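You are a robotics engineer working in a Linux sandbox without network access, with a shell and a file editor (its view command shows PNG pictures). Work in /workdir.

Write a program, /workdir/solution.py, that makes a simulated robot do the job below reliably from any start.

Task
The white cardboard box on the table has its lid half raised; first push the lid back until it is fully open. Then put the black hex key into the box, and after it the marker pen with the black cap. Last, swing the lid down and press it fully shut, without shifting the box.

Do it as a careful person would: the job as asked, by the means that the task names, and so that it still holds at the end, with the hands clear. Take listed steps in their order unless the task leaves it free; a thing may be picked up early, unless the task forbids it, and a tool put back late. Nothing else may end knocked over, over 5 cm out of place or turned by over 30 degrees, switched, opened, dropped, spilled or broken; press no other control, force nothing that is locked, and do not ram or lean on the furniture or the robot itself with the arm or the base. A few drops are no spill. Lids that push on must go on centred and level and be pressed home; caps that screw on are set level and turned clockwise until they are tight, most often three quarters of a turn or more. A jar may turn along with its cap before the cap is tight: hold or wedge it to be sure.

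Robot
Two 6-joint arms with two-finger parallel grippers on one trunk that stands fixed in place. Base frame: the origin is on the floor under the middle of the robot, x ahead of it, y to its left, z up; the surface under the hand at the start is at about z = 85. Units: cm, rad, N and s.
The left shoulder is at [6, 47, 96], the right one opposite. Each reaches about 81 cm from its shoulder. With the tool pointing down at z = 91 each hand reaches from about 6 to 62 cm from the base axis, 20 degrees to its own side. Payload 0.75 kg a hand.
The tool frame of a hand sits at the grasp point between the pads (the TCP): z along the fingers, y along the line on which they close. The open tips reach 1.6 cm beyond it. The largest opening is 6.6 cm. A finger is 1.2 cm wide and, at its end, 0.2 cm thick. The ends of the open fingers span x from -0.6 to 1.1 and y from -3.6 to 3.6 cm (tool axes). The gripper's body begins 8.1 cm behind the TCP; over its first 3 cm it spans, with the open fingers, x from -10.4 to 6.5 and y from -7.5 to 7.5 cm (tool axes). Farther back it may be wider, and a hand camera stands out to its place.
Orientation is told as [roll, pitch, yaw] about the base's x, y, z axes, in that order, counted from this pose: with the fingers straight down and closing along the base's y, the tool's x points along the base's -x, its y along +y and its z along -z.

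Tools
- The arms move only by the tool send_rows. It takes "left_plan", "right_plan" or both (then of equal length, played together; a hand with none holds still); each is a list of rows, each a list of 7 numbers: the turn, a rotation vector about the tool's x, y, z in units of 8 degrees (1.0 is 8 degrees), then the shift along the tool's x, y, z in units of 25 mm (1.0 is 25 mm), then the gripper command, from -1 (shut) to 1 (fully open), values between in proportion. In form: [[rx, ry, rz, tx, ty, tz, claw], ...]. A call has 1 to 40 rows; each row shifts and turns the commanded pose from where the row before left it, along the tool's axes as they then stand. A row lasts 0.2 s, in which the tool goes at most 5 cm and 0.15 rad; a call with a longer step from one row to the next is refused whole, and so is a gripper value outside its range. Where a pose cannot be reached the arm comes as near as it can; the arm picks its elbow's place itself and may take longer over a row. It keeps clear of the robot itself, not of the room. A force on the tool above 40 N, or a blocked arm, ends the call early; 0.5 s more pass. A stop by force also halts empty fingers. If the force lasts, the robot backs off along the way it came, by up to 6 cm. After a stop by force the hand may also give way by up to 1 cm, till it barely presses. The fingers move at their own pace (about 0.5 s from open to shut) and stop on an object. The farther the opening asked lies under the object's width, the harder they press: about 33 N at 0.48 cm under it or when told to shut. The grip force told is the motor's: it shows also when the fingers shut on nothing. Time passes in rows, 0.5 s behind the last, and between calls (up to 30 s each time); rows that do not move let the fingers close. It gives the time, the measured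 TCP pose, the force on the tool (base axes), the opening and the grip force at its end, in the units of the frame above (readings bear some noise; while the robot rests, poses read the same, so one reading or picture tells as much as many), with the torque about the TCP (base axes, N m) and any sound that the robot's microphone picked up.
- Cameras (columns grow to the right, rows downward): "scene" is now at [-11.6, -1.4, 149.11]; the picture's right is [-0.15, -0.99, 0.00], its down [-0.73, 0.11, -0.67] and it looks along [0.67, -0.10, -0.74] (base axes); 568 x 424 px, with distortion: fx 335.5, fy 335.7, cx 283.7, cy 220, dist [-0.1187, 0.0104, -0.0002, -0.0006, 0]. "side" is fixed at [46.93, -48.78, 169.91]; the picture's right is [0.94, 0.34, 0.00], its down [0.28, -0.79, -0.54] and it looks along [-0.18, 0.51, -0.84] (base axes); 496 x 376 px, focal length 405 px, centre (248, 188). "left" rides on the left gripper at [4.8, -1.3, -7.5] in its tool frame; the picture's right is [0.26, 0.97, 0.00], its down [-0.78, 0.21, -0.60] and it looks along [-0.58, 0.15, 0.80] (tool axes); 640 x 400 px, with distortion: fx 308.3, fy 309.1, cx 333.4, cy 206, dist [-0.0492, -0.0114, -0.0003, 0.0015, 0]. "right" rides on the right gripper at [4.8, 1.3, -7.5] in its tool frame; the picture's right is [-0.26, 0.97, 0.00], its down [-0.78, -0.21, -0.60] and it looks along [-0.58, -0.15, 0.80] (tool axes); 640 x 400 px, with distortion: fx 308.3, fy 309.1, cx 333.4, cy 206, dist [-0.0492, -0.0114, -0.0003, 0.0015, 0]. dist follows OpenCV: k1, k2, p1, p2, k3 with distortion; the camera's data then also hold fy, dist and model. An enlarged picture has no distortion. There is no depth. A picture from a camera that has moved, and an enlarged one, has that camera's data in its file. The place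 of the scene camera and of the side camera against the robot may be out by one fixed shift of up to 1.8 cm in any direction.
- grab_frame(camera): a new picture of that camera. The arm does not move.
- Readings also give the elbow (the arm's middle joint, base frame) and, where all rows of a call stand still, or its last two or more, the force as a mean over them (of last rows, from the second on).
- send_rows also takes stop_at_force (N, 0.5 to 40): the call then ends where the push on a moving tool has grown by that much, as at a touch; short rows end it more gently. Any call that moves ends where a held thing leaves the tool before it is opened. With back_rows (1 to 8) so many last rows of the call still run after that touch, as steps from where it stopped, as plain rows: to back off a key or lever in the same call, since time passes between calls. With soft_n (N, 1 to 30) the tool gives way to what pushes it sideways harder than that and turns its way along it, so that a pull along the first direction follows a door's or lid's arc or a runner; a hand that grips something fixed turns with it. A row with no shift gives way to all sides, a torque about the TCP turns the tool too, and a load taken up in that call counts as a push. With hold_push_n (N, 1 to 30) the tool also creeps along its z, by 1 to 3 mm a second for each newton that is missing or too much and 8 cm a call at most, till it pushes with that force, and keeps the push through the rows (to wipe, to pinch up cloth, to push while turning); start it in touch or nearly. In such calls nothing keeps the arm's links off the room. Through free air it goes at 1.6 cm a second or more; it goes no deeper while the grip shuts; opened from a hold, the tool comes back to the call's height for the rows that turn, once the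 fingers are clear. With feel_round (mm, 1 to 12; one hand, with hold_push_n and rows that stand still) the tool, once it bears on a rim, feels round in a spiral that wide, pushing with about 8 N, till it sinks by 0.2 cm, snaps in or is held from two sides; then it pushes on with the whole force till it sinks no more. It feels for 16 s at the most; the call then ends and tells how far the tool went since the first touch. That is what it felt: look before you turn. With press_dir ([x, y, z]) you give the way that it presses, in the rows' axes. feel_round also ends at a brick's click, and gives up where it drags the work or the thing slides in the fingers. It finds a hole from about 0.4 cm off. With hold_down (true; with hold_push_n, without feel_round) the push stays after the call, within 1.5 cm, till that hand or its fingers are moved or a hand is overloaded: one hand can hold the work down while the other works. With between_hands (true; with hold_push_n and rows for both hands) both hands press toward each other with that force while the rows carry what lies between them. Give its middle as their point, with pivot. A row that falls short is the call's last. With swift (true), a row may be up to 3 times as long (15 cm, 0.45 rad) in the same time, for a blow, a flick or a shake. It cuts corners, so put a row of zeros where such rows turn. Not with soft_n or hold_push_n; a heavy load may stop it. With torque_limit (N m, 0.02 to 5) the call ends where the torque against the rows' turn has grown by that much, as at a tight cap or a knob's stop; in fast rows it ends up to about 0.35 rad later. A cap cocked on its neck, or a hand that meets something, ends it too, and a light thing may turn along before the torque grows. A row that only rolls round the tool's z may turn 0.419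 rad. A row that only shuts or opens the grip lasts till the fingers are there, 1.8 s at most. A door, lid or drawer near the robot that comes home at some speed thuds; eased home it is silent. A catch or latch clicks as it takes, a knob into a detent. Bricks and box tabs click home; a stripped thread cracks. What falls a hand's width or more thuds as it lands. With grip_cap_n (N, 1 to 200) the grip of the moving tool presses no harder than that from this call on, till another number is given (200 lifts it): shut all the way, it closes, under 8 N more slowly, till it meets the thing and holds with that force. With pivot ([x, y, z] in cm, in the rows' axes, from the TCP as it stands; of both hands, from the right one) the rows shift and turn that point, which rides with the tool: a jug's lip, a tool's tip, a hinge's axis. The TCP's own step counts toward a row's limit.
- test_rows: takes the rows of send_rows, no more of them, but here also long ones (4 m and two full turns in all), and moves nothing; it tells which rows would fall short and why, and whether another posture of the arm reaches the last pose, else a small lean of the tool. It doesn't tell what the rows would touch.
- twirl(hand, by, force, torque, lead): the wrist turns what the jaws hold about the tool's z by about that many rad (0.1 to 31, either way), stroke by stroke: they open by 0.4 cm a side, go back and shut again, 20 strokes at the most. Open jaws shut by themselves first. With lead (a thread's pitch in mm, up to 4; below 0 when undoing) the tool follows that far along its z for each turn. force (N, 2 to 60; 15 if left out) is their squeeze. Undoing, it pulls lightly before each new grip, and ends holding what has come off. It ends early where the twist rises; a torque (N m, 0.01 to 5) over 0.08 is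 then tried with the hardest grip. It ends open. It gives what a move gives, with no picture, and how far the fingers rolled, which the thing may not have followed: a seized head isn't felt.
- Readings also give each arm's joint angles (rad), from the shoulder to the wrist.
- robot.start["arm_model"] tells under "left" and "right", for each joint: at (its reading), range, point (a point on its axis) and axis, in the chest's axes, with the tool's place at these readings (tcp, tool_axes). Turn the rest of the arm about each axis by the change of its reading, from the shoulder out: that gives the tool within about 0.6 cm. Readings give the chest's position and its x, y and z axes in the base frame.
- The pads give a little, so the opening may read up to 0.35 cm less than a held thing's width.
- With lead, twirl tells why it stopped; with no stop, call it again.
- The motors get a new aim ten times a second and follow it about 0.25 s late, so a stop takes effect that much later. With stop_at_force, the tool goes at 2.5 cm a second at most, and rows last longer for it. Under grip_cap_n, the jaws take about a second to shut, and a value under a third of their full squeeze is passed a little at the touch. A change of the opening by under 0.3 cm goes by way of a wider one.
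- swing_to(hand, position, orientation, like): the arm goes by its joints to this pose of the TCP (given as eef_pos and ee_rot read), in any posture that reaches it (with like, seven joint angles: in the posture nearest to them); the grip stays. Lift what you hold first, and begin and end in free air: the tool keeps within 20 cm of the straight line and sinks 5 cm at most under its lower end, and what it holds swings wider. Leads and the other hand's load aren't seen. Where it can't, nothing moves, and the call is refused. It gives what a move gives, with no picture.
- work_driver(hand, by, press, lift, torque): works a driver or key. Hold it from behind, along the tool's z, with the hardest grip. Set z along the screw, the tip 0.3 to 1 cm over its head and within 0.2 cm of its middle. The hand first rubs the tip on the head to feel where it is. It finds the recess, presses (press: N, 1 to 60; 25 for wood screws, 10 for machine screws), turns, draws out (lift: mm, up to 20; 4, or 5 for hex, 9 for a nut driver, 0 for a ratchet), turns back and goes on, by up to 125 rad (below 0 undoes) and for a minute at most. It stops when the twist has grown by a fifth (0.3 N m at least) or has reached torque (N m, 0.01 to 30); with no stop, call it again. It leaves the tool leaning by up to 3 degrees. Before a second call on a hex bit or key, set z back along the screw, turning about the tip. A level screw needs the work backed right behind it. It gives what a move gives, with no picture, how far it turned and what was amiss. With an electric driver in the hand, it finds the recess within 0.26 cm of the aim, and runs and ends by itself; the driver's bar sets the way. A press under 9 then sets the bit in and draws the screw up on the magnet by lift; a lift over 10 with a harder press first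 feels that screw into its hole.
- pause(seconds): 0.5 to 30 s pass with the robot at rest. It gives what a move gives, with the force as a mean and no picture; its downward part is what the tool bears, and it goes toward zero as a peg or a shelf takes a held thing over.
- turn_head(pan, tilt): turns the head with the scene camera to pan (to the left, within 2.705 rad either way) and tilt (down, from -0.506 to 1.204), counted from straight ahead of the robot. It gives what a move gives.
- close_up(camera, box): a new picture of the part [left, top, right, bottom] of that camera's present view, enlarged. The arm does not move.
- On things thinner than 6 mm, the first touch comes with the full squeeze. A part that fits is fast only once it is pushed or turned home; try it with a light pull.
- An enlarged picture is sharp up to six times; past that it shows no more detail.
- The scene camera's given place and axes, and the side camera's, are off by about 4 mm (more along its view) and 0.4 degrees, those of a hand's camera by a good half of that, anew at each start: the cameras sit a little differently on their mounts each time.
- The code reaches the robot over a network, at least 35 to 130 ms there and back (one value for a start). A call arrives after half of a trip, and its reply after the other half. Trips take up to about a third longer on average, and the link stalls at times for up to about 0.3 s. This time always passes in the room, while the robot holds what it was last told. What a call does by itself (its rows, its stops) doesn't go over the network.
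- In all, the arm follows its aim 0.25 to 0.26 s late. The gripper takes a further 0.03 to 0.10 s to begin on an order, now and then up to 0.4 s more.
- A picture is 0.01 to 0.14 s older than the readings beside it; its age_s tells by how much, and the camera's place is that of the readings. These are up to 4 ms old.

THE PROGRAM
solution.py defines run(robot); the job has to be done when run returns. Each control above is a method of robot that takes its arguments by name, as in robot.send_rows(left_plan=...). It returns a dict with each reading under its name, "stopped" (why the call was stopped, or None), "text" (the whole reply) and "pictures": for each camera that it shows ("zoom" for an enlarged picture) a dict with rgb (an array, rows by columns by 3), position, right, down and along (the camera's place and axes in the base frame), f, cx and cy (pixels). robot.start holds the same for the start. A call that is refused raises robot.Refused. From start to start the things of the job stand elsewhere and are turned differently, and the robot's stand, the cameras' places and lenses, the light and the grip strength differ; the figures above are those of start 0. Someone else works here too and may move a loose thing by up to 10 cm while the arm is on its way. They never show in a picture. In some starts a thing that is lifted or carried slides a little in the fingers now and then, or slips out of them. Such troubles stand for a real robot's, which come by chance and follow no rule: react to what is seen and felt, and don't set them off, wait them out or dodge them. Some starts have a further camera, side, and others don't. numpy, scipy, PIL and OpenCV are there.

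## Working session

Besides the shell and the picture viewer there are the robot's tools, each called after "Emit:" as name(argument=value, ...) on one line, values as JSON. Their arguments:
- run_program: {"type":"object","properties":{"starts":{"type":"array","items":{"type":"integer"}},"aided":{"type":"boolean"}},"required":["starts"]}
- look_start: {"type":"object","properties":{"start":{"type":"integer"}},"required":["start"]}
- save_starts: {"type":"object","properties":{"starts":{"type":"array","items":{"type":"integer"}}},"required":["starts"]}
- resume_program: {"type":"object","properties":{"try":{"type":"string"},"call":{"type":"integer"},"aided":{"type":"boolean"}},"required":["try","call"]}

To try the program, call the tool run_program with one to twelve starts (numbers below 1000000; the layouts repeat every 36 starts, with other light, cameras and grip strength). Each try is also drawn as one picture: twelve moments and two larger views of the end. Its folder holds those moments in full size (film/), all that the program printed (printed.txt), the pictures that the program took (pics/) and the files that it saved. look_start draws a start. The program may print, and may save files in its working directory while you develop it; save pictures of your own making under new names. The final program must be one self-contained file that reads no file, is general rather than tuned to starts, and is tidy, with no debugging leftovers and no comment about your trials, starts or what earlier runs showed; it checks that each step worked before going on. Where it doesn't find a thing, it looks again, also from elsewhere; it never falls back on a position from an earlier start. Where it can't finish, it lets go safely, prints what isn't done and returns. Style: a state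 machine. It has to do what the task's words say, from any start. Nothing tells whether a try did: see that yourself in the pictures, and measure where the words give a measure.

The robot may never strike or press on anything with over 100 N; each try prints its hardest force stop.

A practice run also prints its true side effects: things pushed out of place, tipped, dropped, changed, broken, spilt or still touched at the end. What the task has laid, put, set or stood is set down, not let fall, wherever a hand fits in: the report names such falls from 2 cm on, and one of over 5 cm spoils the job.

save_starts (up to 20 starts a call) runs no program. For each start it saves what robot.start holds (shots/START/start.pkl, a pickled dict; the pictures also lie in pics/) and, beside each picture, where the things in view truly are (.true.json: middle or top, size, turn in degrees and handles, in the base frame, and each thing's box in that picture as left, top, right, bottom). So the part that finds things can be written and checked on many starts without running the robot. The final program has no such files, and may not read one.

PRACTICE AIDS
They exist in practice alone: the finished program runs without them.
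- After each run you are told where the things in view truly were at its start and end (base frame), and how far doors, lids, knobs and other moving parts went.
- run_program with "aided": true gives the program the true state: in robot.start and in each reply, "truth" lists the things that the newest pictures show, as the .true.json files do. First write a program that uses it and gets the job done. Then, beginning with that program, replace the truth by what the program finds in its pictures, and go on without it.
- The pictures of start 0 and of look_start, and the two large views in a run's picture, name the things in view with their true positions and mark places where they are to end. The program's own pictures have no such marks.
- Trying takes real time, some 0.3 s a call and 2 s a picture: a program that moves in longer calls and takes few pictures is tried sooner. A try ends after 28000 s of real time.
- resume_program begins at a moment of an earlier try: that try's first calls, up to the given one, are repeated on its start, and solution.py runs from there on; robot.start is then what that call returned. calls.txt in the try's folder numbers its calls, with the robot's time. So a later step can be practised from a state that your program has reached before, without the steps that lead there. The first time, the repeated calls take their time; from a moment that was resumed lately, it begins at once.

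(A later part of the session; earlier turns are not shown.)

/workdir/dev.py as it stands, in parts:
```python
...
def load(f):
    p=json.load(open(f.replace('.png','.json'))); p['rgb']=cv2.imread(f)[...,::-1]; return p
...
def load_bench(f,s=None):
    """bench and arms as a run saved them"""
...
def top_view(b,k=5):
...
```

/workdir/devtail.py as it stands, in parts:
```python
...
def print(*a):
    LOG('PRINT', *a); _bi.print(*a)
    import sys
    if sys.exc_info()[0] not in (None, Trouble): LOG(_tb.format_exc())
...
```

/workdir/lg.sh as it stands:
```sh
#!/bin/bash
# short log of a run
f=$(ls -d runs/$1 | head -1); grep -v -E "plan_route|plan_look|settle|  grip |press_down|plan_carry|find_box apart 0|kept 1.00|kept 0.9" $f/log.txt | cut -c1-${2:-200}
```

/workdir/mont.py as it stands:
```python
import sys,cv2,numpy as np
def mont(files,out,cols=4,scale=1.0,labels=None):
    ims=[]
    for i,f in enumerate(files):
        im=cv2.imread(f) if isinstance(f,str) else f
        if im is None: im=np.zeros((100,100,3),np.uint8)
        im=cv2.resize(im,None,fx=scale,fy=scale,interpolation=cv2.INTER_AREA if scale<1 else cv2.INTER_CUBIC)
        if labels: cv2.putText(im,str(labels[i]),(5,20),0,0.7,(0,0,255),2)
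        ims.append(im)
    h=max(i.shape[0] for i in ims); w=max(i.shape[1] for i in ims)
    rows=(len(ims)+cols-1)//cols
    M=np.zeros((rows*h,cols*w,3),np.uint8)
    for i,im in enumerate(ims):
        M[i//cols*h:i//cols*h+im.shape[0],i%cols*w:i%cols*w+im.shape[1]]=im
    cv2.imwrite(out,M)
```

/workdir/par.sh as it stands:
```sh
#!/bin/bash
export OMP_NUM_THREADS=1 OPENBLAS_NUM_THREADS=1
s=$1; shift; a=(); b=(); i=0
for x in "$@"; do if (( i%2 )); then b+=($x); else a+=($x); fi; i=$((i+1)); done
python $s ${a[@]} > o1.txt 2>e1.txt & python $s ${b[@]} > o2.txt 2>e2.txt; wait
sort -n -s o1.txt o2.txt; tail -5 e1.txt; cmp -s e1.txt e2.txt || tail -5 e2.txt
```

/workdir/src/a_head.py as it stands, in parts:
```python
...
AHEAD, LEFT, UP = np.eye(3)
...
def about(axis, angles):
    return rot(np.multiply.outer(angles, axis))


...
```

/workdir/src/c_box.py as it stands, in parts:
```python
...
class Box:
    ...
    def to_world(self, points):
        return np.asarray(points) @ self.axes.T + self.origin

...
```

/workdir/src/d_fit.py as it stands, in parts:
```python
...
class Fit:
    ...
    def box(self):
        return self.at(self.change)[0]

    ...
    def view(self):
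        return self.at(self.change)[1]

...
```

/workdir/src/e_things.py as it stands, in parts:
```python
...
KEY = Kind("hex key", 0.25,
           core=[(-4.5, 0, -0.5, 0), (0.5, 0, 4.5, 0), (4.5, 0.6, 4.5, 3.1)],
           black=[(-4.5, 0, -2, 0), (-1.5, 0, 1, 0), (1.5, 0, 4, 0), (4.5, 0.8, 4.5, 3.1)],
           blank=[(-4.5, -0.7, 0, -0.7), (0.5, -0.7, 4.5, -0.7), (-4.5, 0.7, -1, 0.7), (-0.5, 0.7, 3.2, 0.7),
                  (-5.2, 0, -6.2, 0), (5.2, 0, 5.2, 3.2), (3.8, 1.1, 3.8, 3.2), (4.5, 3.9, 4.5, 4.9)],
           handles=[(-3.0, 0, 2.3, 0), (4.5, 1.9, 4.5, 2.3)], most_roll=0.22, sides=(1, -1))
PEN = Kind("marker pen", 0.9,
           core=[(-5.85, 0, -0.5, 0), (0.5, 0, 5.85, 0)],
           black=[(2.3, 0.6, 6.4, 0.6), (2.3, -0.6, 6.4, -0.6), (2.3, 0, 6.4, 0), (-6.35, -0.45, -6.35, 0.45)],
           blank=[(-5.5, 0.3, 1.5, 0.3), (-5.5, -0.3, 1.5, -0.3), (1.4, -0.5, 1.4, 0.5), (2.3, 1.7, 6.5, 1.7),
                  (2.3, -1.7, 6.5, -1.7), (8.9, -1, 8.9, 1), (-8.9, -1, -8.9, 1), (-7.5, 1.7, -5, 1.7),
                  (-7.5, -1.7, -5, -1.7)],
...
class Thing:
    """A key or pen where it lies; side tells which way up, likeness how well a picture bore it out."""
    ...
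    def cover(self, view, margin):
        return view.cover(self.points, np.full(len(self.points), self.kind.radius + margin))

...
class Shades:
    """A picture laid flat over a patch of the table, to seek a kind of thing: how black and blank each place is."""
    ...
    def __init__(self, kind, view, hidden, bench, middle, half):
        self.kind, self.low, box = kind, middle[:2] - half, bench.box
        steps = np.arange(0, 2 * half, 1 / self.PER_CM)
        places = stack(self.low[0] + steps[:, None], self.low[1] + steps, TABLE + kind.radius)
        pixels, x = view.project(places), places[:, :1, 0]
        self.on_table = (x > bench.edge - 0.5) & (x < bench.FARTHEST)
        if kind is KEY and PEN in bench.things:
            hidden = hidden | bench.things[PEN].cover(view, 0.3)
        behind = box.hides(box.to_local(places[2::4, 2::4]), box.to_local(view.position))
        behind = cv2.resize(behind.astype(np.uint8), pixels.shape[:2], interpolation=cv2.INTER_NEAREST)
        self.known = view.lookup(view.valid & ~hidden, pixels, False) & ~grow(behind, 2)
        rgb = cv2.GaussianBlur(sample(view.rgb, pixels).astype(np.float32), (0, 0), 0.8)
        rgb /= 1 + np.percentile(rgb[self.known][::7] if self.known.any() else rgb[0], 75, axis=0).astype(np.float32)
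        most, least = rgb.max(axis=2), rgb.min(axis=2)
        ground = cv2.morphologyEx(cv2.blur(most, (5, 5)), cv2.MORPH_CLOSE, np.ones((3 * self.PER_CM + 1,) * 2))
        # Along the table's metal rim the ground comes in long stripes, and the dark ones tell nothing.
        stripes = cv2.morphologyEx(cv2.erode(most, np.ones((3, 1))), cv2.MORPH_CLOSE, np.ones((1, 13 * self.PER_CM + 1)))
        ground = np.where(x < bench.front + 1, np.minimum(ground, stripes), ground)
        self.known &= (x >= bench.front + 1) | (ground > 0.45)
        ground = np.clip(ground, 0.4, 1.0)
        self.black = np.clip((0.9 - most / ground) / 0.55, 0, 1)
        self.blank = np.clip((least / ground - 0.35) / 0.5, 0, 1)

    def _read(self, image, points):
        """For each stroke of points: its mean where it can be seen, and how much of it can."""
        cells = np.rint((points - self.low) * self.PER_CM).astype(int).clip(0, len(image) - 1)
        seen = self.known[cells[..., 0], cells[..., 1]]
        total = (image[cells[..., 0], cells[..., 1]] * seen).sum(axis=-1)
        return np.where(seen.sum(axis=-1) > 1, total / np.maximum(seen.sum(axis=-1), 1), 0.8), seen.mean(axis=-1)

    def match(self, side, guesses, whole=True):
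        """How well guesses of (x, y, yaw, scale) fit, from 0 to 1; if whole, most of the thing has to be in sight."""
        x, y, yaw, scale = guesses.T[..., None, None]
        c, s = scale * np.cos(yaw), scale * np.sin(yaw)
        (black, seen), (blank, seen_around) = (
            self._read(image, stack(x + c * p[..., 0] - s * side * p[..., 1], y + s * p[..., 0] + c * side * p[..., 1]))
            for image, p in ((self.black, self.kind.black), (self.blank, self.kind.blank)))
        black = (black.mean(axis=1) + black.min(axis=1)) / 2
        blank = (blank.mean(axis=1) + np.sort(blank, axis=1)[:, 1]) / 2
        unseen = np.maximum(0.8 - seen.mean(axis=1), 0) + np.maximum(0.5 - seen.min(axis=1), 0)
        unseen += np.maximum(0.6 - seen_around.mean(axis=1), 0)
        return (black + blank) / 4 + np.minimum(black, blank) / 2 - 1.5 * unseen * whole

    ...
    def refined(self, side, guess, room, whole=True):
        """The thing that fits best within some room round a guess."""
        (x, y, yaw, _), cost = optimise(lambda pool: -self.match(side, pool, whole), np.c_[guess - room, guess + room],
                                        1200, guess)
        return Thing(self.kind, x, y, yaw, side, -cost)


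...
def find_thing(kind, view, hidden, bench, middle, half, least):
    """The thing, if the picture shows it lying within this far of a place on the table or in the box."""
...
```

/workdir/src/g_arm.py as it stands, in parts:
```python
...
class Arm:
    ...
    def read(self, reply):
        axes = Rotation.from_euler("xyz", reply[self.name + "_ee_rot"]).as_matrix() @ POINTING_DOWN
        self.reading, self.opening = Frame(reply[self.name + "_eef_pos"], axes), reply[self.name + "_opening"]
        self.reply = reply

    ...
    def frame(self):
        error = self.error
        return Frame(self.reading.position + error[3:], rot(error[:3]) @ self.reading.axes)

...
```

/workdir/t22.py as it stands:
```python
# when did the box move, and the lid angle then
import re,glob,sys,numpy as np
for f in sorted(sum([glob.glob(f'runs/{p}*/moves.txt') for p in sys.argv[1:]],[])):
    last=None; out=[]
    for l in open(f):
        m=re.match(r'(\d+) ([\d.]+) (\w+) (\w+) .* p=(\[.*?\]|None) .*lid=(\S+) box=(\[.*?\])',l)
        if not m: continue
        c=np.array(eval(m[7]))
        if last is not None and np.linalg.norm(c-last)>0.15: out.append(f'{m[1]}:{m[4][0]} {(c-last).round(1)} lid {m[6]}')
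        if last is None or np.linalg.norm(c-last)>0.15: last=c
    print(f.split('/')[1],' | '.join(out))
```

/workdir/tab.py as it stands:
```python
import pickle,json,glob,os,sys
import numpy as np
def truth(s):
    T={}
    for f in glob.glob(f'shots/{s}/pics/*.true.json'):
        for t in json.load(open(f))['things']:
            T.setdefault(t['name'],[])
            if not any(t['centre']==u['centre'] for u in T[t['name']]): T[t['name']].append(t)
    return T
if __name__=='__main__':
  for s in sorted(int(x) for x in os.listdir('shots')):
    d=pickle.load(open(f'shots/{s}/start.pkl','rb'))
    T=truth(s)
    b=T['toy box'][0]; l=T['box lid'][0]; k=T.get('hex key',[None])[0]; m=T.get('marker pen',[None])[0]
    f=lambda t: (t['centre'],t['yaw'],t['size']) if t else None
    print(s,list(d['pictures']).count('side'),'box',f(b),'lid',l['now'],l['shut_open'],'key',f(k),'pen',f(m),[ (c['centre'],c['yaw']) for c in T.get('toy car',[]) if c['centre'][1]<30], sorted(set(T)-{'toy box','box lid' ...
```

View /workdir/v.png

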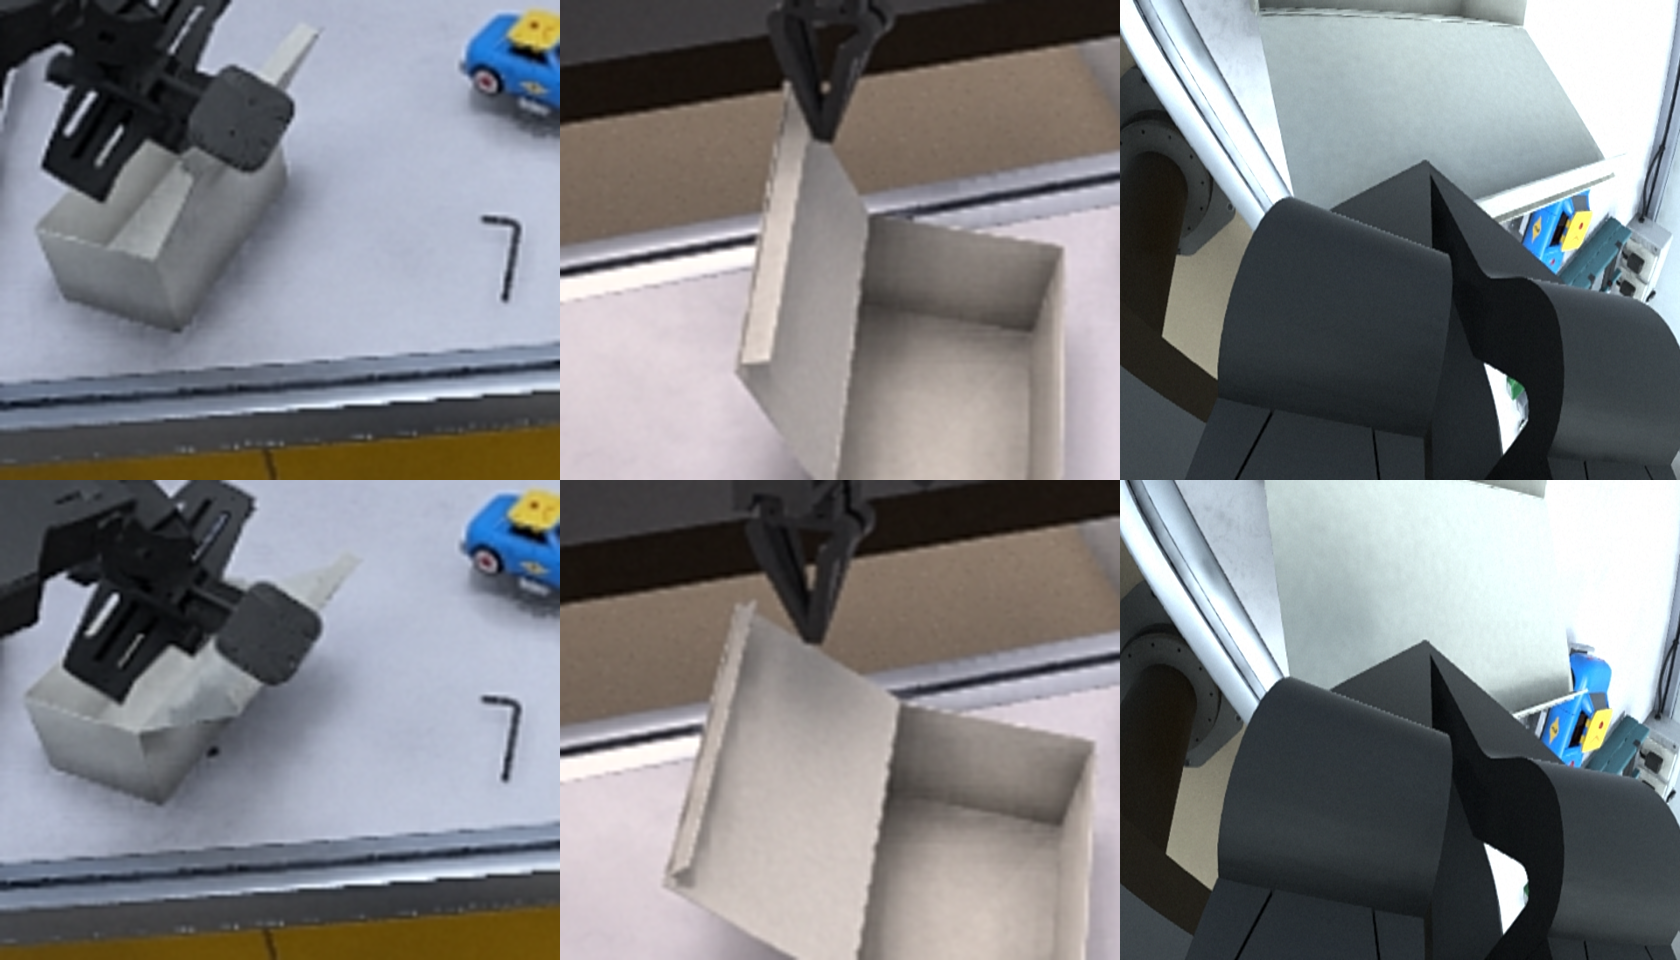

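```bash
cd /workdir && cat > vb.py <<'E'
from dev import *
b,arms=load_bench(sys.argv[1])
im=cv2.resize(b.view.rgb[...,::-1],None,fx=2,fy=2,interpolation=cv2.INTER_CUBIC)
tv=top_view(b,5); h,w=im.shape[:2]
out=np.zeros((h+500,max(w,850),3),np.uint8); out[:h,:w]=im; out[h:,:850]=tv
cv2.imwrite('v.png',out)
E
python vb.py runs/034_start8/bench_351.pkl
```

```text
(no output)
```

View /workdir/v.png

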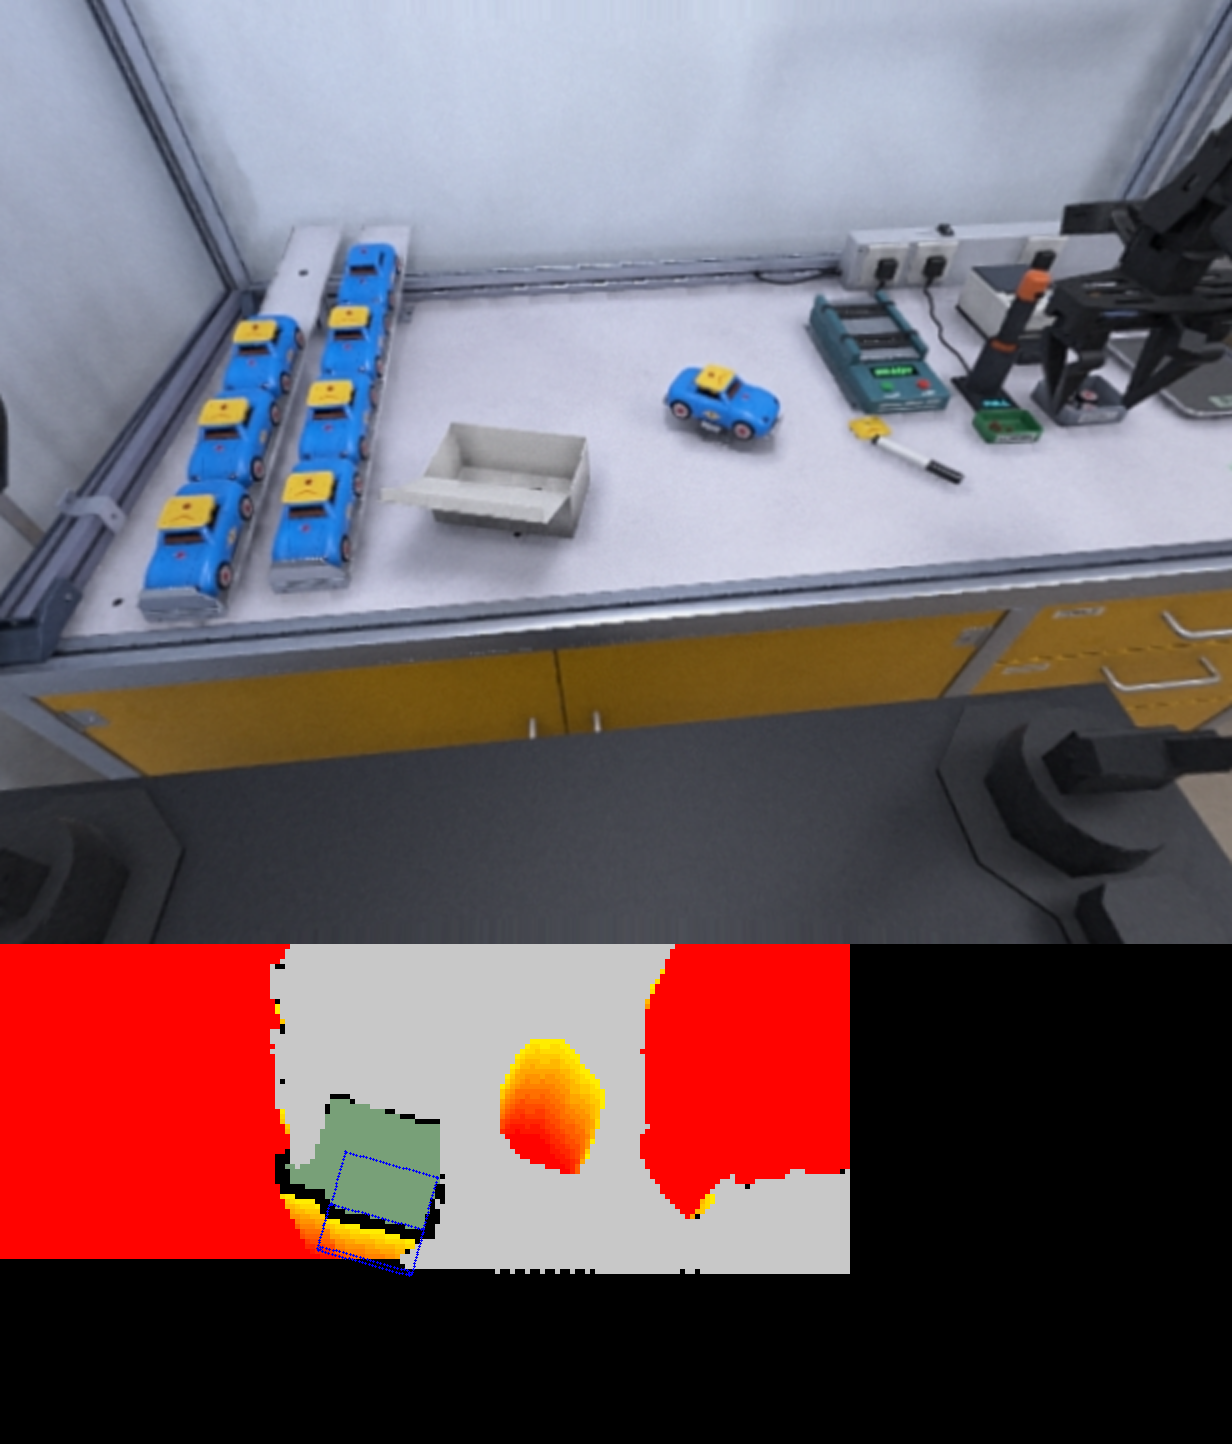

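```bash
cd /workdir && ls t*.py; grep -l find_thing t*.py; cat src/b_view.py; python - <<'E'
from dev import *
b,arms=load_bench('runs/034_start8/bench_351.pkl')
t=find_thing(PEN,b.view,~b.view.valid,b,np.array([b.front+24,-14]),50,0.3); print(t.frame.position,np.degrees(t.yaw),t.likeness)
sh=Shades(PEN,b.view,~b.view.valid,b,np.array([51.,-51]),14)
g=np.array([51.2,-51.2,np.radians(220),1]); t=sh.refined(1,g,np.array([1.5,1.5,.1,.1])); print(t.frame.position,np.degrees(t.yaw),t.likeness)
for im,p in ((sh.black,PEN.black),(sh.blank,PEN.blank)): print(sh._read(im,t.frame.to_world(p.reshape(-1,3)).reshape(p.shape)[...,:2]))
E
```

```text
t1.py
t10.py
t11.py
t12.py
t13.py
t14.py
t15.py
t16.py
t17.py
t18.py
t19.py
t2.py
t20.py
t21.py
t22.py
t23.py
t24.py
t25.py
t3.py
t4.py
t5.py
t6.py
t7.py
t8.py
t9.py
tab.py
t2.py
t20.py
t21.py
# ---------------------------------------------------------------- pictures

class View:
    """An undistorted picture with its pinhole camera."""

    def __init__(self, picture):
        self.rgb = np.ascontiguousarray(picture["rgb"], np.uint8)
        self.f, self.cx, self.cy = picture["f"], picture["cx"] - 0.5, picture["cy"] - 0.5
        self.position = np.array(picture["position"], float)
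        axes = np.array([picture["right"], picture["down"], picture["along"]], float)
        left, _, right = np.linalg.svd(axes)
        self.axes = left @ right
        self.valid = np.ones(self.rgb.shape[:2], bool)
        self.source = np.indices(self.valid.shape)[::-1]
        if picture.get("dist") is not None:
            self._undistort(picture.get("fy", self.f), np.array(picture["dist"], float))
        self.height, self.width = self.valid.shape

    def _undistort(self, fy, dist):
        height, width = self.valid.shape
        lens = np.array([[self.f, 0, self.cx], [0, fy, self.cy], [0, 0, 1]])
        pad = 24
        self.cx, self.cy = self.cx + pad, self.cy + pad
        pinhole = np.array([[self.f, 0, self.cx], [0, self.f, self.cy], [0, 0, 1]])
        u, v = cv2.initUndistortRectifyMap(lens, dist, None, pinhole, (width + 2 * pad, height + 2 * pad), cv2.CV_32FC1)
        self.rgb = cv2.remap(self.rgb, u, v, cv2.INTER_LINEAR, borderMode=cv2.BORDER_REPLICATE)
        self.valid, self.source = (u >= 0) & (u <= width - 1) & (v >= 0) & (v <= height - 1), np.array([u, v])

    def carried(self, frame):
        """The same picture, its camera's place and axes taken as lying in this frame."""
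        other = copy.copy(self)
        other.position, other.axes = frame.position + frame.axes @ self.position, self.axes @ frame.axes.T
        return other

    def moved(self, change, pivot):
        """The same picture, its camera turned about a pivot (three numbers) and then shifted (three more)."""
        axes = rot(change[:3])
        return self.carried(Frame(pivot - axes @ pivot + change[3:], axes))

    def project(self, points):
        local = (np.asarray(points, float) - self.position) @ self.axes.T
        depth = np.maximum(local[..., 2:], 1e-3)
        return local[..., :2] / depth * self.f + (self.cx, self.cy)

    def rays(self, pixels):
        flat = (np.asarray(pixels, float) - (self.cx, self.cy)) / self.f
        return flat @ self.axes[:2] + self.axes[2]

    def cover(self, centres, radii):
        """The pixels that these balls cover."""
        mask = np.zeros((self.height, self.width), np.uint8)
        depths = (centres - self.position) @ self.axes[2]
        for pixel, radius, depth in zip(self.project(centres), radii, depths):
            if depth > radius:
                cv2.circle(mask, tuple(np.rint(pixel).astype(int)), int(self.f * radius / depth + 1), 1, -1)
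        return mask > 0

    def window(self, points, margin):
        """Left, top, right and bottom of the part of the camera's own picture that holds these points."""
        pixels = self.project(points)
        (left, top), (right, bottom) = np.maximum([pixels.min(axis=0) - margin, pixels.max(axis=0) + margin], 0).astype(int)
        u, v = self.source[:, top:bottom, left:right][:, self.valid[top:bottom, left:right]]
        return [int(u.min()), int(v.min()), int(u.max()), int(v.max())] if len(u) > 400 else None

    def inside(self, pixels, border=0):
        u, v = pixels[..., 0], pixels[..., 1]
        return (u >= border) & (u <= self.width - 1 - border) & (v >= border) & (v <= self.height - 1 - border)

    def lookup(self, image, pixels, outside=0):
        """Nearest-pixel values of an image of this view."""
        u = np.clip(np.rint(pixels[..., 0]), 0, self.width - 1).astype(int)
        v = np.clip(np.rint(pixels[..., 1]), 0, self.height - 1).astype(int)
        return np.where(self.inside(pixels), image[v, u], outside)

    def tones(self, blur):
        """Log brightness, warmth (yellow against blue) and redness (red against green)."""
        smooth = np.log(cv2.GaussianBlur(self.rgb.astype(np.float32), (0, 0), blur) + 4)
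        red, green, blue = cv2.split(smooth)
        return 0.3 * red + 0.5 * green + 0.2 * blue, 0.4 * red + 0.6 * green - blue, red - green


def sample(image, pixels):
    """Bilinear values of an image at a two-dimensional array of pixels."""
    pixels = np.clip(pixels, -1e4, 1e4).astype(np.float32)
    return cv2.remap(image, pixels[..., 0], pixels[..., 1], cv2.INTER_LINEAR, borderMode=cv2.BORDER_REPLICATE)


def grow(mask, radius):
    kernel = cv2.getStructuringElement(cv2.MORPH_ELLIPSE, (2 * radius + 1,) * 2)
    return cv2.dilate(mask.astype(np.uint8), kernel) > 0


def shrink(mask, radius):
    return ~grow(~mask, radius)
[ 50.97 -51.04  85.9 ] 224.03517976235383 0.7266175084643894
[ 51.03 -50.96  85.9 ] 223.84971715145343 0.7230312857362959
(array([0.71, 0.96, 0.94, 0.82]), array([1., 1., 1., 1.]))
(array([1.  , 0.93, 1.  , 0.91, 0.99, 1.  , 0.3 , 0.45, 1.  ]), array([1., 1., 1., 1., 1., 1., 1., 1., 1.]))
```

```bash
cd /workdir && cat > t26.py <<'E'
"""true and best false likeness in every saved picture that a run looked at (scene benches)"""
from dev import *
def tth(kind,T,off):
    t=T.get(kind.name)
    if t is None or t['centre'][2]>86.2: return None
    yaw=np.radians(t['yaw']); c=np.array(t['centre'])-about(UP,yaw)@(0,1.55*(kind is KEY),0)
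    return Thing(kind,c[0]+off[0],c[1]+off[1],yaw,1)
files=sorted(glob.glob('runs/013_start*/bench_*.pkl'))+sorted(glob.glob('runs/03[1-9]_start*/bench_0*.pkl'))+['runs/034_start8/bench_351.pkl']
for i in map(int,sys.argv[1:]):
    if i>=len(files): break
    f=files[i]; d=pickle.load(open(f,'rb')); T=d['truth']
    if 'toy box' not in T: continue
    b,_=load_bench(f); off=b.box.origin-np.array(T['toy box']['centre']); line=f'{i} {f[5:]}'
    for kind in (PEN,KEY):
        t=tth(kind,T,off); mid=np.array([b.front+24,-14])
        if t is None: continue
        a=find_thing(kind,b.view,~b.view.valid,b,t.frame.position,9,0)
        c=find_thing(kind,b.view,t.cover(b.view,2.0),b,mid,50,0)
        line+=f' | {kind.name[0]} true {a.likeness if a else 0:.2f} false {c.likeness if c else 0:.2f} at {c.frame.position[:2].round() if c else 0}'
    print(line,flush=True)
E
time bash par.sh t26.py $(seq 0 70) > f0.txt; tail -75 f0.txt | awk '{print}' | cut -c1-150 | head -80
```

```text
0 013_start11/bench_011.pkl | m true 0.97 false 0.63 at [ 61. -25.] | h true 0.89 false 0.56 at [ 67. -21.]
1 013_start12/bench_011.pkl | m true 0.92 false 0.56 at [ 68. -62.] | h true 0.84 false 0.55 at [ 68. -20.]
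2 013_start20/bench_012.pkl | m true 0.80 false 0.55 at [ 63. -62.] | h true 0.82 false 0.52 at [ 64. -18.]
3 013_start25/bench_009.pkl | m true 0.73 false 0.51 at [ 58. -24.] | h true 0.83 false 0.48 at [ 63. -26.]
4 013_start29/bench_012.pkl | m true 0.94 false 0.55 at [ 68. -60.] | h true 0.81 false 0.46 at [ 69. -64.]
5 013_start3/bench_011.pkl | m true 0.89 false 0.53 at [ 69. -63.] | h true 0.88 false 0.49 at [74. 37.]
6 013_start34/bench_012.pkl | m true 0.90 false 0.57 at [ 63. -13.] | h true 0.88 false 0.54 at [ 63. -12.]
7 013_start4/bench_011.pkl | m true 0.79 false 0.53 at [ 68. -61.] | h true 0.82 false 0.48 at [ 69. -64.]
8 013_start5/bench_012.pkl | m true 0.88 false 0.51 at [ 65. -60.] | h true 0.91 false 0.50 at [ 67. -15.]
9 013_start6/bench_013.pkl | m true 0.96 false 0.57 at [ 72. -63.] | h true 0.54 false 0.48 at [65. -9.]
10 013_start7/bench_011.pkl | m true 0.98 false 0.52 at [ 62. -25.] | h true 0.85 false 0.50 at [ 65. -20.]
11 013_start8/bench_012.pkl | m true 0.89 false 0.65 at [ 58. -24.] | h true 0.75 false 0.50 at [ 61. -25.]
12 031_start1/bench_009.pkl | m true 0.95 false 0.59 at [ 73. -49.] | h true 0.91 false 0.62 at [ 67. -56.]
13 031_start1/bench_063.pkl | m true 0.95 false 0.59 at [ 72. -49.] | h true 0.90 false 0.61 at [ 67. -56.]
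14 031_start3/bench_011.pkl | m true 0.90 false 0.53 at [ 69. -63.] | h true 0.88 false 0.50 at [ 57. -21.]
15 031_start3/bench_065.pkl | m true 0.90 false 0.53 at [ 69. -63.] | h true 0.88 false 0.50 at [ 57. -21.]
16 031_start3/bench_098.pkl | m true 0.90 false 0.53 at [ 69. -63.] | h true 0.87 false 0.49 at [ 57. -21.]
17 031_start4/bench_012.pkl | m true 0.79 false 0.52 at [ 68. -60.] | h true 0.80 false 0.48 at [ 62. -21.]
18 031_start4/bench_077.pkl | m true 0.80 false 0.47 at [ 66. -61.] | h true 0.81 false 0.44 at [ 63. -21.]
19 031_start5/bench_012.pkl | m true 0.87 false 0.53 at [ 66. -57.] | h true 0.91 false 0.53 at [ 66. -16.]
20 031_start5/bench_070.pkl | m true 0.86 false 0.53 at [ 66. -57.] | h true 0.90 false 0.52 at [ 66. -16.]
21 031_start8/bench_012.pkl | m true 0.89 false 0.57 at [ 57. -24.] | h true 0.75 false 0.53 at [ 61. -24.]
22 031_start8/bench_076.pkl | m true 0.89 false 0.57 at [ 57. -24.] | h true 0.75 false 0.52 at [ 61. -24.]
23 031_start9/bench_011.pkl | m true 0.93 false 0.50 at [ 57. -58.] | h true 0.81 false 0.48 at [ 69. -62.]
24 031_start9/bench_075.pkl | m true 0.93 false 0.54 at [ 60. -14.] | h true 0.82 false 0.49 at [ 69. -62.]
25 034_start8/bench_012.pkl | m true 0.88 false 0.62 at [ 57. -24.] | h true 0.75 false 0.51 at [ 61. -23.]
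26 034_start8/bench_074.pkl | m true 0.88 false 0.61 at [ 57. -24.] | h true 0.76 false 0.50 at [ 61. -23.]
27 034_start82/bench_009.pkl | m true 0.92 false 0.54 at [ 61. -62.] | h true 0.80 false 0.49 at [ 63. -17.]
28 034_start86/bench_012.pkl | m true 0.95 false 0.51 at [ 59. -56.] | h true 0.82 false 0.47 at [ 63. -11.]
29 034_start86/bench_075.pkl | m true 0.95 false 0.51 at [ 59. -56.] | h true 0.82 false 0.47 at [ 63. -11.]
30 034_start87/bench_012.pkl | m true 0.87 false 0.54 at [ 64. -23.] | h true 0.82 false 0.54 at [ 64. -23.]
31 034_start87/bench_068.pkl | m true 0.88 false 0.56 at [ 64. -23.] | h true 0.81 false 0.53 at [ 64. -23.]
32 034_start89/bench_011.pkl | m true 0.96 false 0.59 at [ 59. -12.] | h true 0.98 false 0.65 at [ 71. -61.]
33 034_start89/bench_066.pkl | m true 0.96 false 0.58 at [ 73. -60.] | h true 0.99 false 0.66 at [ 71. -61.]
34 034_start90/bench_009.pkl | m true 0.91 false 0.58 at [ 52. -24.] | h true 0.95 false 0.53 at [ 59. -24.]
35 034_start90/bench_063.pkl | m true 0.91 false 0.59 at [ 53. -24.] | h true 0.95 false 0.54 at [ 59. -24.]
36 034_start8/bench_351.pkl | m true 0.72 false 0.49 at [ 62. -23.] | h true 0.33 false 0.51 at [ 60. -24.]
real	0m23.951s
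user	0m42.512s
sys	0m0.664s
```

```bash
cd /workdir && cp src/e_things.py /tmp/e0.py && cat > summ.py <<'E'
import re,sys,numpy as np
for f in sys.argv[1:]:
    t=open(f).read()
    for k in 'mh':
        a=np.array(re.findall(k+r' true ([\d.]+) false ([\d.]+)',t),float)
        print(f,k,'true low',np.sort(a[:,0])[:6],'false high',np.sort(a[:,1])[-8:],'last',a[-1,0])
E
sed -i 's/np.sort(blank, axis=1)\[:, 1\]) \/ 2/np.sort(blank, axis=1)[:, 2]) \/ 2/' src/e_things.py; bash par.sh t26.py $(seq 0 40) > f2.txt
cp /tmp/e0.py src/e_things.py; python - <<'E'
p='src/e_things.py'; s=open(p).read()
s=s.replace("        self.blank = np.clip((least / ground - 0.35) / 0.5, 0, 1)\n","        self.blank = np.clip((least / ground - 0.35) / 0.5, 0, 1)\n        self.blank = np.maximum(self.blank, 0.65 * np.clip((most - least) / 0.15 - 1, 0, 1))\n")
open(p,'w').write(s)
E
bash par.sh t26.py $(seq 0 40) > f1.txt; cp /tmp/e0.py src/e_things.py; python summ.py f0.txt f1.txt f2.txt
```

```text
f0.txt m true low [0.72 0.73 0.79 0.79 0.8  0.8 ] false high [0.59 0.59 0.59 0.59 0.61 0.62 0.63 0.65] last 0.72
f0.txt h true low [0.33 0.54 0.75 0.75 0.75 0.75] false high [0.54 0.54 0.55 0.56 0.61 0.62 0.65 0.66] last 0.33
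f1.txt m true low [0.74 0.79 0.79 0.8  0.8  0.83] false high [0.7  0.7  0.71 0.71 0.71 0.71 0.71 0.72] last 0.83
f1.txt h true low [0.33 0.56 0.75 0.75 0.75 0.75] false high [0.62 0.62 0.64 0.64 0.65 0.65 0.65 0.66] last 0.33
f2.txt m true low [0.76 0.79 0.8  0.8  0.81 0.82] false high [0.65 0.66 0.66 0.66 0.66 0.67 0.67 0.69] last 0.82
f2.txt h true low [0.34 0.55 0.75 0.75 0.75 0.76] false high [0.57 0.57 0.57 0.57 0.73 0.73 0.78 0.79] last 0.34
```

```bash
cd /workdir && python t18.py 034; python t22.py 034; bash lg.sh 034_start82 170 | grep -B12 -A3 "missed"
```

```text
034_start8 key r 102 32s g 33 o 0.42 0.42 0.42 first [0.4 4.6 1.9] last [0.3 4.4 1.9] maxstep 0.1 
034_start8 key l 230 30s g 33 o 0.45 0.42 0.45 first [-0.9 -1.7  2.8] last [-1.1 -1.5  2.5] maxstep 0.5 
034_start82 key r 49 39s g 33 o 0.49 0.47 0.49 first [-1.4 -1.1  2.2] last [-1.4 -1.3  2.5] maxstep 0.2 
034_start82 key l 211 37s g 33 o 0.47 0.47 0.47 first [-0.4 -1.7  2. ] last [-0.4 -1.8  2.1] maxstep 0.2 
034_start82 pen r 347 58s g 33 o 1.57 1.55 1.55 first [1.5 0.2 0.7] last [1.3 0.1 0.8] maxstep 0.2 
034_start82 pen l 485 79s g 33 o 1.57 1.55 1.55 first [1.5 1.  2.7] last [1.7 0.7 2.1] maxstep 0.3 
034_start86 key r 173 3s g 28 o 0.47 0.47 0.47 first [1.6 1.4 1.4] last [1.6 1.5 1.6] maxstep 0.2 LOST
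034_start86 key r 224 24s g 28 o 0.47 0.47 0.47 first [ 2.  -1.3  1.5] last [ 2.1 -1.7  1.4] maxstep 0.2 
034_start86 key l 313 12s g 28 o 0.47 0.47 0.47 first [-0.3  2.   2.1] last [-0.4  1.9  2.4] maxstep 0.2 LOST
034_start86 key r 378 32s g 28 o 0.47 0.47 0.47 first [ 0.6 -1.6  1.7] last [ 0.7 -1.3  1.8] maxstep 0.2 
034_start86 key l 477 34s g 28 o 0.5 0.47 0.47 first [-0.7  1.9  2. ] last [-0.6  1.3  2. ] maxstep 0.2 
034_start86 pen r 558 24s g 28 o 1.55 1.55 1.55 first [-1.  -0.2  0.8] last [-1.2 -0.1  0.8] maxstep 0.1 
034_start86 pen l 646 49s g 28 o 1.55 1.55 1.55 first [-0.5  0.3  1.5] last [-1.7  0.1  1.4] maxstep 0.3 
034_start87 key r 185 90s g 27 o 0.48 0.44 0.44 first [-0.5  1.8  1.2] last [-1.   2.1  2.1] maxstep 0.5 
034_start87 pen r 317 34s g 27 o 1.55 1.55 1.55 first [0.9 0.2 0.7] last [1.3 0.1 0.9] maxstep 0.2 
034_start87 pen l 435 42s g 27 o 1.55 1.55 1.55 first [-1.3  0.1  2. ] last [-2.3  0.1  2. ] maxstep 0.3 
034_start89 key l 115 41s g 33 o 0.38 0.38 0.38 first [ 2.5 -0.4  1.7] last [ 2.7 -0.6  1.7] maxstep 0.2 
034_start89 pen r 219 32s g 33 o 1.54 1.54 1.54 first [ 0.7 -0.   1. ] last [ 1.1 -0.1  1.2] maxstep 0.2 
034_start89 pen l 320 66s g 33 o 1.57 1.54 1.54 first [2.3 0.4 1.4] last [1.6 0.6 1.2] maxstep 0.2 
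034_start90 key r 106 9s g 33 o 0.49 0.49 0.49 first [2.3 2.  1.9] last [2.3 2.  2. ] maxstep 0.2 
034_start90 key r 179 36s g 33 o 0.49 0.43 0.43 first [-1.4  1.1  2. ] last [-1.9  0.8  1.7] maxstep 0.2 
034_start90 pen r 291 71s g 33 o 1.55 1.55 1.55 first [-0.1 -0.4  0.8] last [-0.3  0.4  1.1] maxstep 0.2 
034_start8 265:l [-0.1 -0.1  0.1] lid 150.0
034_start82 150:l [ 0.  -0.4  0. ] lid 106.8 | 559:l [ 0.  -0.2  0. ] lid 150.0 | 653:l [ 0.3 -0.2  0. ] lid -0.0 | 654:l [-0.4  0.4  0. ] lid -0.0
034_start86 54:r [-0.2  0.3  0. ] lid 100.6 | 791:l [ 0.1 -0.1  0.1] lid -0.0 | 792:l [-0.1  0.2 -0.1] lid -0.0
034_start87 269:r [ 0.  -0.3  0. ] lid 150.0
034_start89 
034_start90 
[264   415s]   look_for hex key [50.35  3.56] yaw 157 side 1 sc 0.84 | err [-0.54  0.02] -1 z 85.6 (0.3s)
[264   415s] PRINT The hex key lies in the box.
[264   415s] survey ========== cpu 205
[273   426s]   measure_box box [52.17  1.57] yaw 151.6 lid 150.5 | err [-1.13 -0.13] 0.6 true lid 150.0 q 0.79 cam [ 0. -0.  0.  0.  0.  0.] (0.5s)
[274   426s]   find marker pen [ 40.18 -29.62] yaw 81 side 1 sc 1.00 | err [-1.12  0.08] -0 z 85.9 (0.4s)
[274   426s] next_action marker pen [ 40.18 -29.62] yaw 81 side 1 sc 1.00 | err [-1.12  0.08] -0 z 85.9
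[274   426s]   plan marker pen lid 150 rl cost 5.00 grip [ 0.34 -0.35 -0.25  0.74] spot [36.62  9.52] (8.5s)
[274   426s] fetch ========== cpu 216
[282   448s]   look_for marker pen [ 40.01 -29.65] yaw 81 side 1 sc 0.99 | err [-1.29  0.05] 0 z 85.9 (0.1s)
[290   459s]   find_again marker pen [ 38.51 -29.33] yaw 86 side 1 sc 0.81 | err [-1.49 -6.53] -0 z 85.9 (0.0s)
[290   459s]   line_up [-1.37  0.11  0.    0.07] (0.0s)
[296   467s]   height right 0.17 (0.0s)
[300   474s] PRINT FETCH: the fingers missed the marker pen
[300   474s] recover ========== cpu 219
[300   474s] retrace right 16 -> 11
[304   479s] survey ========== cpu 219
```

```bash
cd /workdir && cat > t27.py <<'E'
"""box shift during each stroke against the stroke's numbers"""
import re,sys,glob,numpy as np
for d in sorted(sum([glob.glob(f'runs/{p}*/') for p in sys.argv[1:]],[])):
    try: L=open(d+'log.txt').read().split('\n')
    except: continue
    M={}
    for l in open(d+'moves.txt'):
        m=re.match(r'(\d+) .* lid=(\S+) box=(\[.*?\])',l)
        if m: M[int(m[1])]=(m[2],np.array(eval(m[3])))
    out=d[5:-1].ljust(13)
    for i,l in enumerate(L):
        m=re.match(r'\[ *(\d+) .*plan_stroke (\w+) to (\d+) cost (\S+) open (\S+) n \[(.*?)\]',l)
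        if not m: continue
        e=[re.match(r'\[ *(\d+)',x)[1] for x in L[i:] if 'survey ====' in x][:1]
        if not e: continue
        a,b=int(m[1]),int(e[0]); n=np.array(m[6].split(),float)
        ks=[k for k in M if a<=k<=b]
        if not ks: continue
        sh=np.linalg.norm(M[ks[-1]][1]-M[ks[0]][1]); mx=max(np.linalg.norm(M[k][1]-M[ks[0]][1]) for k in ks)
        out+=f' | {m[2][0]}{m[3]:>3} a{n[3]:4.1f} o{n[4]:.1f} sh {sh:.1f}/{mx:.1f}'
    print(out)
E
python t27.py 012 014 015 016 027 031 034
```

```text
012_start0    | l150 a-4.4 o7.4 sh 0.0/0.9 | l 65 a-8.6 o8.0 sh 0.0/0.0 | l  0 a-0.0 o9.2 sh 0.1/0.4
012_start2    | l150 a 4.5 o7.2 sh 0.0/0.3 | r 65 a 8.2 o9.0 sh 0.0/0.0 | l  0 a-0.0 o9.2 sh 0.1/0.1
014_start12   | l150 a 6.3 o7.7 sh 0.0/0.0 | r 74 a-8.5 o7.5 sh 0.0/0.0 | r 74 a-8.5 o8.1 sh 0.0/0.0 | r150 a-8.5 o6.4 sh 0.0/0.0 | r150 a-8.5 o6.0 sh 0.0/0.0 | r 74 a-8.5 o6.6 sh 0.0/0.0
014_start16   | r150 a-8.2 o7.9 sh 0.0/0.0 | l 65 a-8.0 o7.9 sh 0.0/0.0 | r  0 a-0.0 o9.2 sh 0.0/0.1
014_start25   | l150 a 2.6 o9.7 sh 1.4/1.4 | l 65 a 8.3 o7.2 sh 0.0/0.0 | l  0 a-0.0 o9.3 sh 0.2/0.2
014_start7    | l150 a 8.0 o7.8 sh 0.0/0.0 | r150 a 8.5 o5.8 sh 0.0/0.0 | r150 a 8.4 o7.7 sh 0.0/0.0 | l150 a 8.5 o6.8 sh 0.0/0.0 | l150 a 8.4 o7.7 sh 0.0/0.0 | l150 a 8.5 o6.4 sh 0.0/0.0
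015_start11   | l135 a 5.1 o9.7 sh 0.0/0.0
015_start12   | l135 a 5.7 o8.6 sh 0.1/0.4 | l 65 a-4.7 o9.4 sh 0.0/0.0 | l  0 a 0.0 o9.3 sh 0.0/0.2
015_start6    | l135 a-3.8 o7.2 sh 0.0/0.0 | l135 a-4.2 o7.5 sh 0.0/0.0 | l135 a-7.8 o7.7 sh 0.0/0.0 | l135 a-2.9 o7.7 sh 0.0/0.0 | l135 a-6.8 o7.7 sh 0.0/0.0 | l135 a-6.5 o7.7 sh 0.0/0.0 | l135 a-7.1 o7.4 sh 0.0/0.0 | l135 a-8.0 o7.4 sh 0.0/0.0
015_start7    | l135 a 7.2 o7.8 sh 0.0/0.0 | l135 a 6.6 o9.5 sh 0.0/0.0 | r 65 a 2.8 o9.7 sh 0.0/0.0 | l  0 a-0.0 o9.2 sh 0.2/0.2
016_start11   | l135 a 7.2 o9.7 sh 0.0/0.0 | l 65 a 8.0 o9.4 sh 0.0/0.0 | l 65 a 6.5 o7.1 sh 0.0/0.0 | l  0 a 0.0 o9.2 sh 0.1/0.1
016_start12   | l135 a 6.5 o7.6 sh 0.3/0.3 | l 65 a 3.3 o9.7 sh 0.0/0.0 | l  0 a 0.5 o9.3 sh 0.1/0.1
016_start6    | l135 a-8.5 o7.8 sh 0.0/0.0
016_start7    | l135 a 3.4 o8.1 sh 0.0/0.0 | r 85 a 3.9 o8.7 sh 0.0/0.0 | l135 a 6.5 o9.7 sh 0.0/0.0
027_start13   | l135 a 6.5 o7.7 sh 0.0/0.0 | r 65 a 8.6 o8.2 sh 0.1/0.1 | l  0 a-0.0 o9.2 sh 0.0/0.1
027_start20   | l135 a 7.0 o7.3 sh 0.1/0.1 | r 65 a 8.6 o8.9 sh 0.1/0.1 | l  0 a-0.0 o9.2 sh 0.1/0.3
027_start6    | l135 a-8.3 o8.0 sh 0.0/0.1 | l 65 a-8.5 o9.7 sh 0.0/0.1 | l  0 a-0.0 o9.2 sh 0.1/0.2
027_start7    | l135 a 8.5 o8.0 sh 0.0/0.0 | r 65 a 7.6 o9.6 sh 0.0/0.0 | l  0 a 0.0 o9.2 sh 0.1/0.1
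031_start1    | l135 a-7.1 o8.3 sh 0.0/0.0 | l 65 a 5.0 o8.4 sh 0.0/0.0 | l  0 a-0.1 o9.2 sh 0.1/0.1
031_start3    | l135 a 6.0 o9.7 sh 0.0/0.0 | l 65 a 8.6 o8.1 sh 0.0/0.0 | l  0 a-0.0 o9.2 sh 0.1/0.1
031_start4    | l135 a-8.6 o9.5 sh 0.0/0.0 | l 65 a 1.5 o9.7 sh 0.0/0.0 | l  0 a-0.0 o9.2 sh 0.1/0.3
031_start5    | l135 a 6.0 o9.7 sh 1.4/1.4 | l 65 a 8.2 o8.5 sh 0.0/0.0 | l  0 a 0.1 o9.2 sh 0.4/0.4
031_start8    | r135 a-7.4 o9.4 sh 0.0/0.0
031_start9    | l135 a-7.0 o7.2 sh 0.0/0.0 | l 65 a-8.5 o6.8 sh 0.1/0.1 | l  0 a 0.0 o9.2 sh 0.0/0.1 | l  0 a-0.0 o9.2 sh 0.2/0.2
034_start8    | r135 a-7.8 o9.1 sh 0.0/0.0 | r 85 a-8.6 o9.1 sh 0.1/0.1
034_start82   | l135 a 8.2 o8.6 sh 0.5/0.5 | r 65 a 4.7 o8.4 sh 0.0/0.0 | l  0 a 2.4 o9.2 sh 0.3/0.3
034_start86   | r135 a-6.7 o7.5 sh 0.4/0.4 | l 65 a-6.6 o7.6 sh 0.1/0.1 | l  0 a 0.0 o9.2 sh 0.0/0.2
034_start87   | r135 a 7.3 o7.9 sh 0.0/0.0 | r 65 a 8.6 o8.1 sh 0.0/0.0 | l  0 a 0.0 o9.2 sh 0.1/0.1
034_start89   | l135 a 5.9 o6.9 sh 0.0/0.0 | r 65 a 8.5 o8.6 sh 0.0/0.0 | l  0 a 0.0 o9.2 sh 0.0/0.1
034_start90   | r135 a-7.1 o6.8 sh 0.0/0.0 | l 65 a-5.2 o9.1 sh 0.0/0.0 | r  0 a 0.0 o9.2 sh 0.1/0.1
```

```bash
cd /workdir && grep -h plan_stroke runs/034_start82/log.txt runs/034_start86/log.txt | grep "to 135"; ls runs/034_start82/bench* runs/034_start86/bench* | xargs -n1 basename | tr '\n' ' '
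```

```text
[104   159s]   plan_stroke left to 135 cost 0.33 open 0.0 n [-0.75  0.08 -0.78  8.25  8.62 -0.35  0.59  0.38  0.77] (1.4s)
[ 12    11s]   plan_stroke right to 135 cost 0.52 open 0.0 n [ 2.8   0.09  0.97 -6.7   7.46 -0.46 -0.07  0.06 -0.11] (1.8s)
bench_009.pkl bench_104.pkl bench_169.pkl bench_274.pkl bench_316.pkl bench_422.pkl bench_586.pkl bench_636.pkl bench_666.pkl bench_012.pkl bench_075.pkl bench_143.pkl bench_193.pkl bench_266.pkl bench_342.pkl bench_429.pkl bench_535.pkl bench_600.pkl bench_715.pkl bench_774.pkl bench_803.pkl 
```

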